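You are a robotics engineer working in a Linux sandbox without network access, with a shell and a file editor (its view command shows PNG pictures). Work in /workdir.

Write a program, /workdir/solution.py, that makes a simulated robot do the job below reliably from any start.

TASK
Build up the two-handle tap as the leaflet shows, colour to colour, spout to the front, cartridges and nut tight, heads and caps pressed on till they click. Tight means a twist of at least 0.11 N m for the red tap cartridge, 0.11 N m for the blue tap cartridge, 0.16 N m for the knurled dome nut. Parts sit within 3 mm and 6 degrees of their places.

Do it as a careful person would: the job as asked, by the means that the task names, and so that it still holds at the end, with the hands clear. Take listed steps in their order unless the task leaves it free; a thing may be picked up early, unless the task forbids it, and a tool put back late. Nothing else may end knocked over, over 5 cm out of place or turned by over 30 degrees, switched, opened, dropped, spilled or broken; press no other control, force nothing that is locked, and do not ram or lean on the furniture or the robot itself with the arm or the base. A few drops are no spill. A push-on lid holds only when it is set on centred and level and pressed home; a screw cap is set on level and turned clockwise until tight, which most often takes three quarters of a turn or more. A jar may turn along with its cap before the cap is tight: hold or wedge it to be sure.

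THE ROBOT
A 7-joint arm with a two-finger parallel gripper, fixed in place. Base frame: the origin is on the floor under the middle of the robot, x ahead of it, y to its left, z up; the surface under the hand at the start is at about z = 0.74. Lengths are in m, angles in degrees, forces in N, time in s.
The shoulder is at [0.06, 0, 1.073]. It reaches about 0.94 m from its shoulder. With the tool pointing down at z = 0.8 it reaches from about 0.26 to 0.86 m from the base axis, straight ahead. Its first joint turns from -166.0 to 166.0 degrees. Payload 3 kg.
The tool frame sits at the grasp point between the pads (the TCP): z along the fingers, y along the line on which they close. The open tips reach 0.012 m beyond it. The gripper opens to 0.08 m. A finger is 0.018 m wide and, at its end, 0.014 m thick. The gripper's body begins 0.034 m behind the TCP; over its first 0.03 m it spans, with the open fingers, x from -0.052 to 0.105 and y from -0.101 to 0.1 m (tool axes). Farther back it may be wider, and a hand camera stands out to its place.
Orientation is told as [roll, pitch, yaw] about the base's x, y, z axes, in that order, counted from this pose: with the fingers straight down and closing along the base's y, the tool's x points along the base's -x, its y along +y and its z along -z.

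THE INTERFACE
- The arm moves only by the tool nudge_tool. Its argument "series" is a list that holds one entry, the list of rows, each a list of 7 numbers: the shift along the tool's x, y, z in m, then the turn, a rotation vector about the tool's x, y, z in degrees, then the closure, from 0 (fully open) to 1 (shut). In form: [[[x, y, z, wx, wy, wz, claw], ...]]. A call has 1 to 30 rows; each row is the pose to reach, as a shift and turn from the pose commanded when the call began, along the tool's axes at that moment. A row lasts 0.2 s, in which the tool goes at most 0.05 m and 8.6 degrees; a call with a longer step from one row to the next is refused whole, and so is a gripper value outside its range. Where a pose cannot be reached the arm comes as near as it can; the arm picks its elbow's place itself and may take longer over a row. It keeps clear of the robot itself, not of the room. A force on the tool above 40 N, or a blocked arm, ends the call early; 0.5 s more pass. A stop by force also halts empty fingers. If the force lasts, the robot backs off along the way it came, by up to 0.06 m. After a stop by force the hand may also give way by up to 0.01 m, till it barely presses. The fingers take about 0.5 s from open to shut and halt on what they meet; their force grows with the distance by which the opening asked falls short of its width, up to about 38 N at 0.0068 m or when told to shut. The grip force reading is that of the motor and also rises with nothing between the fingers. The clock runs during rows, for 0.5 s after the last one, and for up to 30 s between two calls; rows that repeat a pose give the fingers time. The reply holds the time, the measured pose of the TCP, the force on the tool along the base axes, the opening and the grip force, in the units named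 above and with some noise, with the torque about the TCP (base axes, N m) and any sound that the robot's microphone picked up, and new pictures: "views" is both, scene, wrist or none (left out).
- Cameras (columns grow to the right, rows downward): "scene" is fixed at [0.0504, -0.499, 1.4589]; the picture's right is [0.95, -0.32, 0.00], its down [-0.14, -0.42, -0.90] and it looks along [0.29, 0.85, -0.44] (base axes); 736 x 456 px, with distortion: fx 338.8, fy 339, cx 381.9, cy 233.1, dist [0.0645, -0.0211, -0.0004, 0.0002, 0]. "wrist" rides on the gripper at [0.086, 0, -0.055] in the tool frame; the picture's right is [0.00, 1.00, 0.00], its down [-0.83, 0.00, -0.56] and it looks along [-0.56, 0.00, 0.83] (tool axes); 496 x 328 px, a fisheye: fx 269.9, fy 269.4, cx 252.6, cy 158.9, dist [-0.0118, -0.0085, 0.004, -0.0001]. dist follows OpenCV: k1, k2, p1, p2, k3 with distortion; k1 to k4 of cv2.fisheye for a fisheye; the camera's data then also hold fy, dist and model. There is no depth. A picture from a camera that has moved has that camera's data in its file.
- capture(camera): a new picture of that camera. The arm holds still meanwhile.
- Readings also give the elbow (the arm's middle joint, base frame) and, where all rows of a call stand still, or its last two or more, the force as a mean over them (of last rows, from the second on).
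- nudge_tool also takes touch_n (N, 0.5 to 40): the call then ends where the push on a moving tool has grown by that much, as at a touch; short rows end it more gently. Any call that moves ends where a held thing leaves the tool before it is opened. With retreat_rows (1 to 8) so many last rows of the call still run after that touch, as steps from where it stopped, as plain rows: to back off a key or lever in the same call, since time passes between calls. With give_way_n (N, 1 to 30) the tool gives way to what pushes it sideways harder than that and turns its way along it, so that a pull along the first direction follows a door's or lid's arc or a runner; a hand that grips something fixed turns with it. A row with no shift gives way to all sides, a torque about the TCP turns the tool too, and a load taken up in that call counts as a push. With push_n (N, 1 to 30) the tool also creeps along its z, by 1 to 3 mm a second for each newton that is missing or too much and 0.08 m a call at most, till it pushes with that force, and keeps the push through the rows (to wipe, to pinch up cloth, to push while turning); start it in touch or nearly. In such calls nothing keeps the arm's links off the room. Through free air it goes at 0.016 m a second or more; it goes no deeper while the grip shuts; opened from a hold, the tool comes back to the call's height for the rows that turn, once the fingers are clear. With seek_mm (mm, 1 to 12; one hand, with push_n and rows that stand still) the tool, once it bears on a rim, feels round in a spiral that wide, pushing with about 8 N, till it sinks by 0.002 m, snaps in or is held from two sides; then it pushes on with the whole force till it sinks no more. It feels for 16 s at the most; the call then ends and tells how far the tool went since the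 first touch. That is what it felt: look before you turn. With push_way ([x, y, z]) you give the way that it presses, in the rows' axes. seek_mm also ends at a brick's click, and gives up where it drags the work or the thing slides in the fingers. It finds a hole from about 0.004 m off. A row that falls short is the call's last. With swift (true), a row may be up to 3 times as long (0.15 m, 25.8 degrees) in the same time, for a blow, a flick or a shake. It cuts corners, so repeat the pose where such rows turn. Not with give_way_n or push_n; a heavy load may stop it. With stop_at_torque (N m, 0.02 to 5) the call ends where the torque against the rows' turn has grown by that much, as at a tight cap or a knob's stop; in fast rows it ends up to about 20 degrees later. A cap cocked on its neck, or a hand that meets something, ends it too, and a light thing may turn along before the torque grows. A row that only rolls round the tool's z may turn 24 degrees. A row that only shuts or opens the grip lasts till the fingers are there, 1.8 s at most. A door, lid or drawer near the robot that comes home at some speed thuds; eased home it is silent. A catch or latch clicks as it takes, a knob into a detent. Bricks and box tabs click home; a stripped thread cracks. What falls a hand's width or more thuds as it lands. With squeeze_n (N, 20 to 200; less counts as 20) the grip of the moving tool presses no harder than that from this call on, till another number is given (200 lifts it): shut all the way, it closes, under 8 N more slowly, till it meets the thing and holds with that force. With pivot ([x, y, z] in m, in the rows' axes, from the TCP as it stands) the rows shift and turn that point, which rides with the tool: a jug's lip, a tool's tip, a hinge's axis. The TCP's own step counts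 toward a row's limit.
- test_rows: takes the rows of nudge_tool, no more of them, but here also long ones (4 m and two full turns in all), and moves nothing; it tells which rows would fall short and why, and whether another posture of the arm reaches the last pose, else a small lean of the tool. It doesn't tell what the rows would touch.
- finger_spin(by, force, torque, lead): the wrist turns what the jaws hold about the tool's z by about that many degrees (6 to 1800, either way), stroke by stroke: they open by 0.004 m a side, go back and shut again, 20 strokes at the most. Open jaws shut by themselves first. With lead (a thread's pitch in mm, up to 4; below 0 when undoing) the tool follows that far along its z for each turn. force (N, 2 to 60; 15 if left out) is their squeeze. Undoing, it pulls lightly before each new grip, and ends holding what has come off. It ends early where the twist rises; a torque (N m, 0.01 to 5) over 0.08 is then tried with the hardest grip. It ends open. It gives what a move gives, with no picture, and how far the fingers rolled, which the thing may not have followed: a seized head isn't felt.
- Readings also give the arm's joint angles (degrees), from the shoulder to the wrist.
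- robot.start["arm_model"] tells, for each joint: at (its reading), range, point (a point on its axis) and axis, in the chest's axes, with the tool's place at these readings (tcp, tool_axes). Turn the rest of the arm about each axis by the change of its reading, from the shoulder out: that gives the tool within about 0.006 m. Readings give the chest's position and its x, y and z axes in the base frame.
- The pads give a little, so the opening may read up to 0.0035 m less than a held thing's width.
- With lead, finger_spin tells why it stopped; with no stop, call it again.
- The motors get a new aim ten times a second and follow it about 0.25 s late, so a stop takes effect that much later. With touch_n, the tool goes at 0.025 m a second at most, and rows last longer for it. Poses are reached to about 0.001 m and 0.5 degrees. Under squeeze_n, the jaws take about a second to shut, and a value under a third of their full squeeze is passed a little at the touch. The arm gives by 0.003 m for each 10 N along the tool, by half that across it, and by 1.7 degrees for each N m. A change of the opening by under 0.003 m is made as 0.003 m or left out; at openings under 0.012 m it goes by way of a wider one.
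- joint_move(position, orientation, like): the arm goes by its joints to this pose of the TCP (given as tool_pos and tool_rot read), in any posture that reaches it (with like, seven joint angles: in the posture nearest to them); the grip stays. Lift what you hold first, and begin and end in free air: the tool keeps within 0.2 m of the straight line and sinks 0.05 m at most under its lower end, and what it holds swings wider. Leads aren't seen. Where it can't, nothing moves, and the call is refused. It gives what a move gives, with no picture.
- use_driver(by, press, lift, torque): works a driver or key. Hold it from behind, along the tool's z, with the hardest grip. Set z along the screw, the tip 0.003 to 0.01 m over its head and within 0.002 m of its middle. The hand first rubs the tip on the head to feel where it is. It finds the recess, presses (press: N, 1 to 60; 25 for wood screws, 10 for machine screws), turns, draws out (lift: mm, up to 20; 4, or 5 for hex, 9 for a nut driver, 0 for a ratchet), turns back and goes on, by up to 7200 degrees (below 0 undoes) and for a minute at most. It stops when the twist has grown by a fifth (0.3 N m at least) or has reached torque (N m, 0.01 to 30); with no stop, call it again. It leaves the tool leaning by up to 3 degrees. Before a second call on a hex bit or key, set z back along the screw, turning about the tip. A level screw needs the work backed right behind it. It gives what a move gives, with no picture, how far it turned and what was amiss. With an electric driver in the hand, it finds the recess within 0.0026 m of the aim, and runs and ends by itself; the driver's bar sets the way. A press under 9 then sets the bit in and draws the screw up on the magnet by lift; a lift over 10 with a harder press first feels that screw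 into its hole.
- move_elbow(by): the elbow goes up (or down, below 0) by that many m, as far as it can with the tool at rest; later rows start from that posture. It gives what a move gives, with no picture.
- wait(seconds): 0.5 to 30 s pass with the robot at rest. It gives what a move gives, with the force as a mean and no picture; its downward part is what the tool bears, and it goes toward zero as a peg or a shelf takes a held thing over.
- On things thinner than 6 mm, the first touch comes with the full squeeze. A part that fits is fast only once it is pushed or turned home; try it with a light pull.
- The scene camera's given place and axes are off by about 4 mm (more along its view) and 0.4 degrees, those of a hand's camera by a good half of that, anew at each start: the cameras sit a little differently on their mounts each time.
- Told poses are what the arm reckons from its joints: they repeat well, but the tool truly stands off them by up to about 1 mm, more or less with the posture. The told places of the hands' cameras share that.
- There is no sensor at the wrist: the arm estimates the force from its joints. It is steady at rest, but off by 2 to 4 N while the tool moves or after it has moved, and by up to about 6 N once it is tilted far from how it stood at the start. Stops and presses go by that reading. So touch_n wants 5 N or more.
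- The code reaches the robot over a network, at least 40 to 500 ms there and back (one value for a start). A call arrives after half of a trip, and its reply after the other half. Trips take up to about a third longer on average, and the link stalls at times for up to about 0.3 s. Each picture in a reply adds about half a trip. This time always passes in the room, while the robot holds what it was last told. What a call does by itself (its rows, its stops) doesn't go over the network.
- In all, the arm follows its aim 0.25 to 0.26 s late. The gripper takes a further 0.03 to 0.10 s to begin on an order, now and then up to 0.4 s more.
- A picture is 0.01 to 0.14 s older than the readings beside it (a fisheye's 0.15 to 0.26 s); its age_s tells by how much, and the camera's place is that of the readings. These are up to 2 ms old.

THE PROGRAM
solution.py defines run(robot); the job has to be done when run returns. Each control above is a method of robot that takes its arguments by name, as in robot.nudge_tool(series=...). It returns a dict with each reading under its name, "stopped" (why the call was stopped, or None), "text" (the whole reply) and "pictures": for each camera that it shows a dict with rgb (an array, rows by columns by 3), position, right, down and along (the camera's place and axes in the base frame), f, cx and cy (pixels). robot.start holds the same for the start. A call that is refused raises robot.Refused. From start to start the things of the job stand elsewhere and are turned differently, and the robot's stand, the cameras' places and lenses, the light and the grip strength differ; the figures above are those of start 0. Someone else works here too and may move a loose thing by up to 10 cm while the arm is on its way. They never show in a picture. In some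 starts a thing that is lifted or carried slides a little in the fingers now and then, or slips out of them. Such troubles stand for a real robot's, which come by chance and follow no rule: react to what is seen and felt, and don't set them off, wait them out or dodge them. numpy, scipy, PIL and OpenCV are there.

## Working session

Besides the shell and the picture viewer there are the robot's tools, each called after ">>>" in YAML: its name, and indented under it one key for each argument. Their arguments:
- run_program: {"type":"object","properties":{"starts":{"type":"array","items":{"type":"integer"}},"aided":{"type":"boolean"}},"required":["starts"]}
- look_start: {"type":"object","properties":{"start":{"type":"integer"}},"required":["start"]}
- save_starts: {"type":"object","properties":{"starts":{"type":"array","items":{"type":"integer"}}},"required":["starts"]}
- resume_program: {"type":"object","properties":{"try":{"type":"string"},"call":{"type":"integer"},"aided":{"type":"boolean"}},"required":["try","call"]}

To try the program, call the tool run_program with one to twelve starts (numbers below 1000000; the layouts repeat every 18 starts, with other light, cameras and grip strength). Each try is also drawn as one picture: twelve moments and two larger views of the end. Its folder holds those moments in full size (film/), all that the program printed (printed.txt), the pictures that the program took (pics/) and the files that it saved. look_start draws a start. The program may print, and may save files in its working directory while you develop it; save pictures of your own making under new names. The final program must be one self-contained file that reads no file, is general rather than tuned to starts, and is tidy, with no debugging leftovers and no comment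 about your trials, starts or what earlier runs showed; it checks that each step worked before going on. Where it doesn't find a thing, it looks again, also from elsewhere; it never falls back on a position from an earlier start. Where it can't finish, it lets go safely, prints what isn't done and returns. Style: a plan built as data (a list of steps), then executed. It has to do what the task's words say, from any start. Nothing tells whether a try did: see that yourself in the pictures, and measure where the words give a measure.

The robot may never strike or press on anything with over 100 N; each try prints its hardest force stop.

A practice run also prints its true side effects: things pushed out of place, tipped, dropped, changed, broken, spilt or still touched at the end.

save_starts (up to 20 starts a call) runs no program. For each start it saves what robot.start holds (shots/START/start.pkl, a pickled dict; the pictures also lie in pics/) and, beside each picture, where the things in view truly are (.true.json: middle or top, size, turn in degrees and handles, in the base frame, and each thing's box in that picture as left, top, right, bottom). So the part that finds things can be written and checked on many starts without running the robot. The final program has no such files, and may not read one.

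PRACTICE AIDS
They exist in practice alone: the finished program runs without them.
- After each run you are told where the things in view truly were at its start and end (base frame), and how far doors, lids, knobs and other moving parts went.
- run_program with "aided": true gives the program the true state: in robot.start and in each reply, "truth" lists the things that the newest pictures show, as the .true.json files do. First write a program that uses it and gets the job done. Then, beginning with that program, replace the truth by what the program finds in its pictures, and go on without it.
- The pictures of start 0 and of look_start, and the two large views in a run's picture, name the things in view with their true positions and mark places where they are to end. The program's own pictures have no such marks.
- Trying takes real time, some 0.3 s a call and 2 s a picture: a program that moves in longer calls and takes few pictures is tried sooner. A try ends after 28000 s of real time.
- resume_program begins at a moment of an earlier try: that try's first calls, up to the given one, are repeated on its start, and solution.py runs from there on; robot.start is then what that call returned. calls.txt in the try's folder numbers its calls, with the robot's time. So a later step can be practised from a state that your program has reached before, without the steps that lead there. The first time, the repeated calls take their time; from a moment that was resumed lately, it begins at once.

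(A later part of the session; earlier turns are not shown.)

View /workdir/dev/m.png

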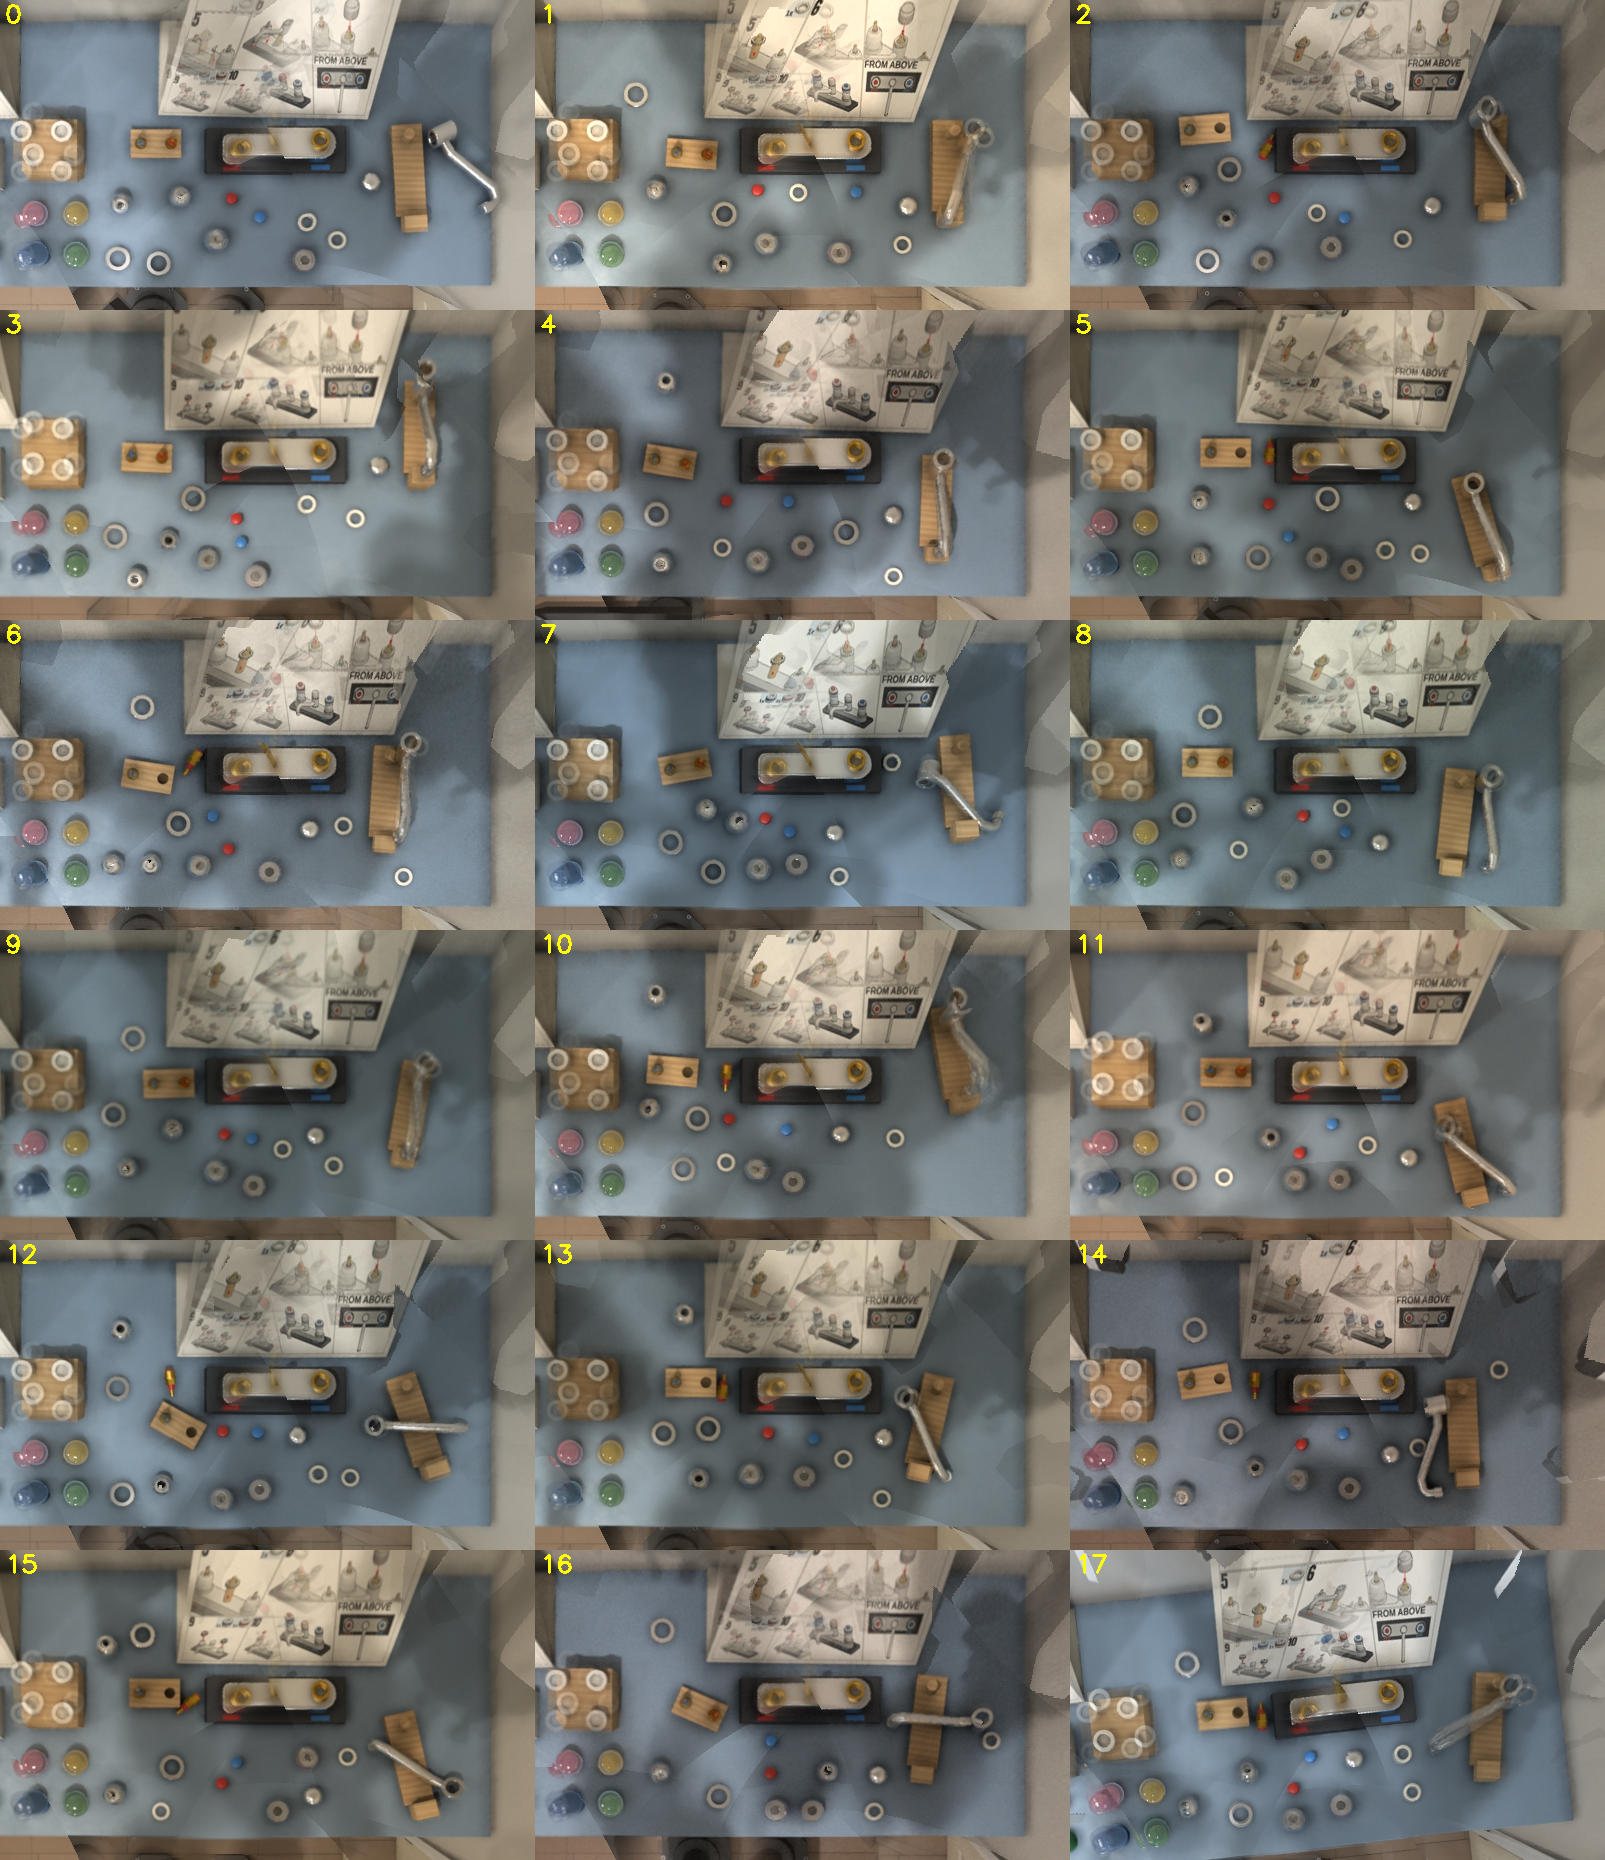

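```bash
cd /workdir && ls src dev data && wc -l src/*.py dev/*.py && cat src/10_head.py src/20_view.py
```

```text
data:
0.pkl
1.pkl
10.pkl
11.pkl
12.pkl
13.pkl
14.pkl
15.pkl
16.pkl
17.pkl
2.pkl
3.pkl
4.pkl
5.pkl
6.pkl
7.pkl
8.pkl
9.pkl

dev:
ba0.py
base0.py
corr.npy
corr0.npy
corr6.npy
corr8.npy
dv.py
e1.py
e1h.py
e2.py
e3.py
e4.py
e5.py
findtap0.py
findtap1.py
grid.py
m.png
m2.png
mk.sh
mkdata.py
mont.py
s1.py
scene_a.png
scene_b.png
scene_c.png
t1.py
t2.py
t3.py
t4.py
tap8.pkl
tomo.py
vis0.py
wrist_a.png
wrist_b.png
x0.py

src:
10_head.py
20_view.py
30_fit.py
35_parts.py
40_arm.py
   81 src/10_head.py
  127 src/20_view.py
  174 src/30_fit.py
   34 src/35_parts.py
  117 src/40_arm.py
   38 dev/ba0.py
   37 dev/base0.py
   33 dev/dv.py
   44 dev/e1.py
   37 dev/e1h.py
   29 dev/e2.py
   18 dev/e3.py
   38 dev/e4.py
   20 dev/e5.py
   30 dev/findtap0.py
   34 dev/findtap1.py
   10 dev/grid.py
   21 dev/mkdata.py
   15 dev/mont.py
   25 dev/s1.py
   24 dev/t1.py
   40 dev/t2.py
   18 dev/t3.py
    6 dev/t4.py
   15 dev/tomo.py
   29 dev/vis0.py
   35 dev/x0.py
 1129 total
"""Builds up the two-handle tap as its leaflet shows.

The robot finds the tap, calibrates its hand camera on it, maps the loose parts and then works
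through PLAN. Lengths are in m and angles in degrees; the shapes of the parts are given in mm.
"""
import itertools

import cv2
import numpy as np
from scipy.spatial.transform import Rotation

MM = 0.001
X, Y, Z = np.eye(3)


def unit(v):
    v = np.asarray(v, float)
    return v / (np.linalg.norm(v, axis=-1, keepdims=True) + 1e-12)


def turn(axis, degrees):
    return Rotation.from_rotvec(unit(axis) * degrees, degrees=True).as_matrix()


def twist(vector):
    """Rotation matrix of a rotation vector in radians."""
    return cv2.Rodrigues(np.asarray(vector, float))[0]


def angle_between(a, b):
    return np.degrees(np.arccos(np.clip(np.dot(unit(a), unit(b)), -1, 1)))


def swing(a, b):
    """The shortest rotation that takes direction a to direction b."""
    axis = np.cross(a, b)
    if np.linalg.norm(axis) < 1e-9:
        axis = np.cross(a, X if abs(unit(a)[0]) < 0.9 else Y)
    return turn(axis, angle_between(a, b))


def heading(v):
    return np.degrees(np.arctan2(v[1], v[0]))


def wrap(degrees):
    return (degrees + 180) % 360 - 180


class Pose:
    """A place p and axes R."""

    def __init__(self, p=(0, 0, 0), R=np.eye(3)):
        self.p, self.R = np.array(p, float), np.array(R, float)

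    def __matmul__(self, other):
        return Pose(self.at(other.p), self.R @ other.R)

    def at(self, points):
        return np.asarray(points) @ self.R.T + self.p

    def local(self, points):
        return (np.asarray(points) - self.p) @ self.R

    def inverse(self):
        return Pose(-self.p @ self.R, self.R.T)

    def shifted(self, by):
        return Pose(self.p + by, self.R)

    def raised(self, by):
        return self.shifted(Z * by)

    def turned(self, R, about=None):
        about = self.p if about is None else about
        return Pose(about + R @ (self.p - about), R @ self.R)

    @property
    def axis(self):
        return self.R[:, 2]


# ---------------------------------------------------------------- pictures

def ramp(x, zero, one):
    return np.clip((x - zero) / (one - zero), 0, 1)


def sample(image, px):
    """Bilinear samples of an image at an array of pixel places; zero outside it."""
    flat = np.asarray(px, np.float32).reshape(-1, 2)
    rows = np.full((-(-len(flat) // 1024) * 1024, 2), -9, np.float32)
    rows[:len(flat)] = flat
    out = cv2.remap(image, rows.reshape(-1, 1024, 2), None, cv2.INTER_LINEAR)
    return out.reshape(len(rows), -1)[:len(flat)].reshape(px.shape[:-1] + image.shape[2:])


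def finger_hulls(width):
    """Corner points of the convex pieces of both fingers, in the tool frame."""
    levels = [(0.0115, 0.0, 0.0145), (-0.0055, 0.0, 0.0145), (-0.0055, 0.007, 0.015),
              (-0.021, 0.015, 0.027), (-0.04, 0.012, 0.027)]
    return [np.array([[x, side * (width / 2 + y), z] for z, *ys in pair for y in ys
                      for x in (-0.0095, 0.0095)])
            for side in (-1, 1) for pair in (levels[0:2], levels[2:4], levels[3:5])]


class View:
    """A picture with its camera. mount is the camera's true pose in its told frame."""

    def __init__(self, picture, tool=None, width=0.08, mount=None):
        self.rgb, self.tool, self.width = picture["rgb"], tool, width
        u, _, vt = np.linalg.svd(np.array([picture[k] for k in ("right", "down", "along")]).T)
        self.told = Pose(picture["position"], u @ vt)
        self.pose = self.told @ mount if mount else self.told
        self.focal = np.array([picture["f"], picture.get("fy", picture["f"])])
        self.centre = np.array([picture["cx"], picture["cy"]])
        self.fisheye = picture.get("model") == "fisheye"
        k = list(picture.get("dist", [0] * 5))
        self.lens = k[:4] if self.fisheye else [k[0], k[1], k[4], 0]
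        self.cache = {}

    def stretch(self, t):
        k, t2 = self.lens, t * t
        return 1 + t2 * (k[0] + t2 * (k[1] + t2 * (k[2] + t2 * k[3])))

    def project(self, points, pose=None):
        q = (pose or self.pose).local(points)
        r = np.hypot(q[..., 0], q[..., 1]) + 1e-12
        t = np.arctan2(r, q[..., 2])
        t = np.minimum(t, 1.7) if self.fisheye else np.tan(np.minimum(t, 1.02))
        return q[..., :2] * (t * self.stretch(t) / r)[..., None] * self.focal + self.centre

    def ray(self, px):
        m = (np.asarray(px, float) - self.centre) / self.focal
        t = bent = np.linalg.norm(m, axis=-1, keepdims=True) + 1e-12
        for _ in range(6):
            t = bent / self.stretch(t)
        t = t if self.fisheye else np.arctan(t)
        return np.concatenate([m / bent * np.sin(t), np.cos(t)], -1) @ self.pose.R.T

    def on_level(self, px, z):
        d = self.ray(px)
        return self.pose.p + d * (z - self.pose.p[2]) / np.minimum(d[..., 2:], -1e-6)

    def layer(self, name):
        """A map over the picture: 'free' (not the hand), 'tone' (for edges) or a colour."""
        if name not in self.cache:
            make = {"free": self.free_map, "tone": self.tone_map}.get(name, self.colour_maps)
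            self.cache.update(make())
        return self.cache[name]

    def read(self, name, points):
        return sample(self.layer(name), self.project(points))

    def free_map(self):
        free = np.ones(self.rgb.shape[:2], np.uint8)
        if self.tool is not None:
            body = np.array([[x, y, -0.033] for y in np.linspace(-0.1, 0.1, 21) for x in (-0.02, 0.02)])
            pieces = finger_hulls(self.width) + [body[i:i + 4] for i in range(0, 40, 2)]
            for piece in pieces:
                px = self.project(self.tool.at(piece)).round().astype(np.int32)
                cv2.fillConvexPoly(free, cv2.convexHull(px), 0)
            free[self.rgb.max(2) == 0] = 0
        free = cv2.erode(free, np.ones((5, 5), np.uint8), borderValue=0)
        return {"free": free.astype(np.float32)}

    def tone_map(self):
        r, g, b = np.log(cv2.GaussianBlur(self.rgb.astype(np.float32), (0, 0), 0.6) + 25).transpose(2, 0, 1)
        return {"tone": np.dstack([0.3 * r + 0.5 * g + 0.2 * b, 1.3 * (r - b), 1.0 * (2 * g - r - b)])}

    def colour_maps(self):
        smooth = cv2.GaussianBlur(self.rgb.astype(np.float32) / 255, (0, 0), 0.7)
        hue, sat, val = cv2.cvtColor(smooth, cv2.COLOR_RGB2HSV).transpose(2, 0, 1)

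        def near(angle, zero, one):
            return ramp(abs(wrap(hue - angle)), zero, one) * ramp(val, 0.06, 0.12)

        lit = np.percentile(val, 70)
        maps = {"brass": near(42, 16, 10) * ramp(sat, 0.55, 0.7),
                "red": near(0, 24, 15) * ramp(sat, 0.35, 0.55),
                "blue": near(208, 22, 14) * ramp(sat, 0.42, 0.56),
                "wood": near(33, 16, 10) * ramp(sat, 0.3, 0.4) * ramp(sat, 0.75, 0.65),
                "dark": ramp(val / lit, 0.6, 0.42) * ramp(sat, 0.5, 0.35)}
        return {name: m.astype(np.float32) for name, m in maps.items()}

    def blobs(self, name, least=3):
        """Pixel centres of the patches of one colour."""
        mask = self.layer(name) * self.layer("free") > 0.5
        _, _, stats, centres = cv2.connectedComponentsWithStats(mask.astype(np.uint8))
        return centres[1:][stats[1:, cv2.CC_STAT_AREA] >= least]

    def edge_profiles(self, points, tangents, reach):
        """Edge strength across the projected model edges, in half-pixel steps.

        Returns the pixel places, their normals, the strengths and which points can be seen.
        """
        px = self.project(points)
        along = unit(self.project(points + 1e-4 * tangents) - px)
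        normal = along[:, ::-1] * [1, -1]
        steps = np.arange(-reach - 1, reach + 1.01, 0.5)
        line = px[:, None] + steps[:, None] * normal[:, None]
        tone = sum(sample(self.layer("tone"), line + k * along[:, None]) for k in (-1, 0, 1)) / 3
        free = sample(self.layer("free"), line)
        strength = np.linalg.norm(tone[:, 4:] - tone[:, :-4], axis=-1)
        strength *= (free[:, 4:] > 0.99) & (free[:, :-4] > 0.99)
        middle = len(steps) // 2
        return px, normal, strength, free[:, middle - 3:middle + 4].min(1) > 0.99
```

```bash
cd /workdir && cat src/30_fit.py src/35_parts.py
```

```text
# ---------------------------------------------------------------- shapes and their fit to pictures

class Lathe:
    """A turned solid. profile is a closed polygon of (radius, height); rims and walls are the
    corners and sides of it, by number, that show as edges; marks are further painted circles."""

    GRID = 0.25 * MM

    def __init__(self, profile, rims, walls, marks=(), at=(0, 0, 0)):
        self.profile, self.at = np.array(profile) * MM, np.array(at) * MM
        self.circles = [self.profile[i] for i in rims] + [np.array(m) * MM for m in marks]
        self.walls = [self.profile[[i, (i + 1) % len(profile)]] for i in walls]
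        self.radius, self.height = self.profile.max(0)
        cells = (self.profile / self.GRID).round().astype(np.int32)
        solid = np.zeros(cells.max(0)[::-1] + 3, np.uint8)
        cv2.fillPoly(solid, [cells], 1)
        self.solid = cv2.erode(solid, np.ones((3, 3), np.uint8)).astype(bool)

    def holds(self, points):
        q = points - self.at
        r = np.minimum(np.hypot(q[..., 0], q[..., 1]) / self.GRID + 0.5, self.solid.shape[1] - 1)
        z = np.clip(q[..., 2] / self.GRID + 0.5, -1, self.solid.shape[0] - 1)
        return self.solid[np.floor(z).astype(int), r.astype(int)]

    def outline(self, eye):
        """Points and tangents of all edges for an eye at this place, hidden ones included."""
        eye, points, tangents = eye - self.at, [], []
        for r, z in self.circles:
            t = np.linspace(0, 2 * np.pi, max(16, int(2 * np.pi * r / (1.8 * MM))), endpoint=False)
            points.append(np.stack([r * np.cos(t), r * np.sin(t), z + 0 * t], 1))
            tangents.append(np.stack([-np.sin(t), np.cos(t), 0 * t], 1))
        for (r0, z0), (r1, z1) in self.walls:
            cosine = (r0 + (eye[2] - z0) * (r1 - r0) / (z1 - z0)) / (np.hypot(*eye[:2]) + 1e-9)
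            if abs(cosine) >= 1:
                continue
            count = max(1, int(np.hypot(r1 - r0, z1 - z0) / (1.5 * MM)))
            for t in np.arctan2(eye[1], eye[0]) + np.array([-1, 1]) * np.arccos(cosine):
                a, b = (np.array([r * np.cos(t), r * np.sin(t), z]) for r, z in ((r0, z0), (r1, z1)))
                points.append(a + (b - a) * ((np.arange(count) + 0.5) / count)[:, None])
                tangents.append(np.tile(unit(b - a), (count, 1)))
        return np.concatenate(points) + self.at, np.concatenate(tangents)


class Lines:
    """Straight painted or sharp edges, given as pairs of end points."""

    def __init__(self, pairs, spacing=3):
        points, tangents = [], []
        for a, b in np.array(pairs, float):
            count = max(2, int(np.linalg.norm(b - a) / spacing))
            points.append((a + (b - a) * ((np.arange(count) + 1) / (count + 1))[:, None]) * MM)
            tangents.append(np.tile(unit(b - a), (count, 1)))
        self.points, self.tangents = np.concatenate(points), np.concatenate(tangents)

    def holds(self, points):
        return np.zeros(points.shape[:-1], bool)

    def outline(self, eye):
        return self.points, self.tangents


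class Tube:
    """A round tube along a line of points."""

    def __init__(self, path, radius):
        path, self.radius = np.array(path) * MM, radius * MM
        self.segments = list(zip(path[:-1], path[1:]))

    def holds(self, points):
        inside = np.zeros(points.shape[:-1], bool)
        for a, b in self.segments:
            t = np.clip((points - a) @ (b - a) / np.sum((b - a) ** 2), 0, 1)
            inside |= np.linalg.norm(points - a - t[..., None] * (b - a), axis=-1) < self.radius - 0.4 * MM
        return inside

    def outline(self, eye):
        points, tangents = [], []
        for a, b in self.segments:
            count = max(1, int(np.linalg.norm(b - a) / (2 * MM)))
            line = a + (b - a) * ((np.arange(count) + 0.5) / count)[:, None]
            aside = self.radius * unit(np.cross(b - a, eye - line))
            points += [line + aside, line - aside]
            tangents.append(np.tile(unit(b - a), (2 * count, 1)))
        return np.concatenate(points), np.concatenate(tangents)


class Shape:
    """A rigid thing made of pieces that may hide each other."""

    STEPS = np.geomspace(0.8, 70, 26)[:, None] * MM

    def __init__(self, *pieces):
        self.pieces = pieces

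    def edges(self, view, pose):
        """Points and tangents, in the shape's own frame, of the edges that the view can show."""
        eye = pose.local(view.pose.p)
        points, tangents = map(np.concatenate, zip(*(piece.outline(eye) for piece in self.pieces)))
        sight = unit(eye - points)
        rays = points[:, None] + sight[:, None] * self.STEPS
        seen = ~np.any([piece.holds(rays).any(1) for piece in self.pieces], 0)
        seen &= np.abs(np.sum(sight * tangents, 1)) < 0.97
        return points[seen], tangents[seen]


def edge_worth(strength):
    """From 0 for picture grain to 1 for a clear edge."""
    return strength ** 2 / (strength ** 2 + 0.16 ** 2)


def agreement(shape, pose, view):
    """How well the shape's edges show in the view (0 to 1), and the share of them that is in sight."""
    points, tangents = shape.edges(view, pose)
    _, _, strength, seen = view.edge_profiles(pose.at(points), tangents @ pose.R.T, 3)
    if seen.sum() < 8:
        return 0.0, 0.0
    worth = edge_worth(strength[seen])
    on, off = worth[:, 5:8].max(1), np.minimum(worth[:, :2].max(1), worth[:, -2:].max(1))
    return float(np.mean(on - 0.5 * off)), float(seen.mean())


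def fit(shape, views, place, spread, reaches=(4, 3, 2, 1.5, 1.5)):
    """Parameters x with which the shape at place(x, view) lies best on the pictures' edges.

    spread is the size that each parameter is expected to have; reaches are the widths, in
    pixels, in which edges are looked for, round by round.
    """
    spread = np.asarray(spread, float)
    x = np.zeros(len(spread))
    for reach in reaches:
        slopes, gaps, weights = [], [], []
        for view in views:
            pose = place(x, view)
            points, tangents = shape.edges(view, pose)
            px, normal, strength, seen = view.edge_profiles(pose.at(points), tangents @ pose.R.T, reach + 0.5)
            offsets = np.linspace(-reach - 0.5, reach + 0.5, strength.shape[1])
            left, mid, right = strength[:, :-2], strength[:, 1:-1], strength[:, 2:]
            merit = (mid >= left) * (mid > right) * edge_worth(mid / 2) * np.exp(-(offsets[1:-1] / reach) ** 2)
            pick = np.arange(len(px)), merit.argmax(1)
            bend = np.minimum(left[pick] - 2 * mid[pick] + right[pick], -1e-6)
            gaps.append(offsets[1:-1][pick[1]] + np.clip(0.25 * (left[pick] - right[pick]) / bend, -0.25, 0.25))
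            weights.append(edge_worth(mid[pick]) * (merit[pick] > 0) * seen)
            moved = [view.project(place(x + 0.01 * step, view).at(points)) for step in np.diag(spread)]
            slopes.append(np.stack([np.sum((m - px) * normal, 1) * 100 for m in moved], 1))
        slope, gap, weight = map(np.concatenate, (slopes, gaps, weights))
        step = np.zeros(len(x))
        for _ in range(5):
            w = weight / (1 + ((gap - slope @ step) / (0.33 * reach)) ** 2)
            step = np.linalg.solve(slope.T * w @ slope + np.eye(len(x)), slope.T @ (w * gap) - x / spread)
        x = x + step * spread
    return x


def best_shift(shape, pose, views, shifts):
    """Merits of the shape's edges for small shifts of its pose, summed over the views."""
    total = np.zeros(len(shifts))
    for view in views:
        points, tangents = shape.edges(view, pose)
        points, tangents = pose.at(points), tangents @ pose.R.T
        px = view.project(points)
        across = unit(view.project(points + 1e-4 * tangents) - px)[:, ::-1] * [1, -1]
        moved = view.project(points + shifts[:, None])
        tone = view.layer("tone")
        strength = np.linalg.norm(sample(tone, moved + across) - sample(tone, moved - across), axis=-1)
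        free = sample(view.layer("free"), moved) > 0.99
        total += np.sum(np.where(free, edge_worth(strength), 0.2), 1) / len(px)
    return total / len(views)


def disc_grid(radius, step, a=X, b=Y):
    ticks = np.arange(-int(radius / step), int(radius / step) + 1) * step
    return np.array([i * a + j * b for i in ticks for j in ticks if np.hypot(i, j) <= radius * 1.01])



# ---------------------------------------------------------------- the tap and its parts

TABLE = 0.74


def rectangle(x0, x1, y0, y1, z):
    corners = [(x0, y0, z), (x1, y0, z), (x1, y1, z), (x0, y1, z)]
    return list(zip(corners, corners[1:] + corners[:1]))


def sleeve(inner, outer, height):
    return [(inner, 0), (outer, 0), (outer, height), (inner, height)]


BOSSES = [Lathe(sleeve(10, 15.7, 14.8), [1, 2, 3], [1], at=(u, 0, 44)) for u in (-90, 90)]
POST = Lathe([(0, 0), (10.7, 0), (10.7, 47.9), (9.3, 49.2), (5.5, 49.2), (5.5, 61.6), (4.7, 62.4), (0, 62.4)],
             [1, 2, 6], [1], at=(0, 0, 44))
MARKS = Lines(rectangle(-108.3, -71.7, -42.4, -31.6, 18) + rectangle(71.7, 108.3, -42.4, -31.6, 18))
TAP = Shape(*BOSSES, POST, MARKS)

BASE_RING = Shape(Lathe([(16.1, 0), (25, 0), (25, 6.5), (22.5, 8), (16.1, 8)], [0, 1, 2, 4], [1]))
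GLIDE_RING = Shape(Lathe(sleeve(11.3, 18, 5), [0, 1, 2, 3], [1]))
SHROUD = Shape(Lathe([(19, 0), (20.5, 0), (20, 18), (18, 25), (13.2, 32), (7.8, 32), (7.8, 28)], [1, 4, 5], [1, 2, 3]))
HEAD = Shape(Lathe([(0, 0), (22, 0), (22, 25), (19, 28), (8.8, 28), (8.8, 21), (0, 21)], [1, 3, 4], [1],
                   marks=[(22, 15.3), (22, 23.3)]))
CAP = Shape(Lathe([(0, 0), (7.6, 0), (7.6, 6.6), (11, 6.6), (11, 12.8), (6, 14.2), (0, 14.5)], [1, 3, 4], [1, 3]))
NUT = Shape(Lathe([(0, 0), (18, 0), (18, 14), (15.7, 19), (9, 22.5), (0, 23.5)], [1, 2], [1, 2]))
CARTRIDGE = Shape(Lathe([(0, 0), (9.3, 0), (9.3, 13.5), (12, 13.5), (12, 16), (10.3, 16), (10.3, 29.5), (7.1, 29.5),
                         (7.1, 40), (4, 40), (4, 53.5), (0, 53.5)], [1, 3, 4, 7, 8, 10], [1, 5, 7, 9]))
SPOUT = Shape(Lathe(sleeve(11.5, 18, 38), [0, 1, 2, 3], [1]),
              Tube([(18, 0, 18.5), (40, 0, 18.5), (136, 0, 68), (160.3, 0, 68), (167.5, 0, 53.5), (167.5, 0, 47)], 8.5),
              Lathe(sleeve(0, 10.2, 18), [1], [1], at=(167.5, 0, 29)))
```

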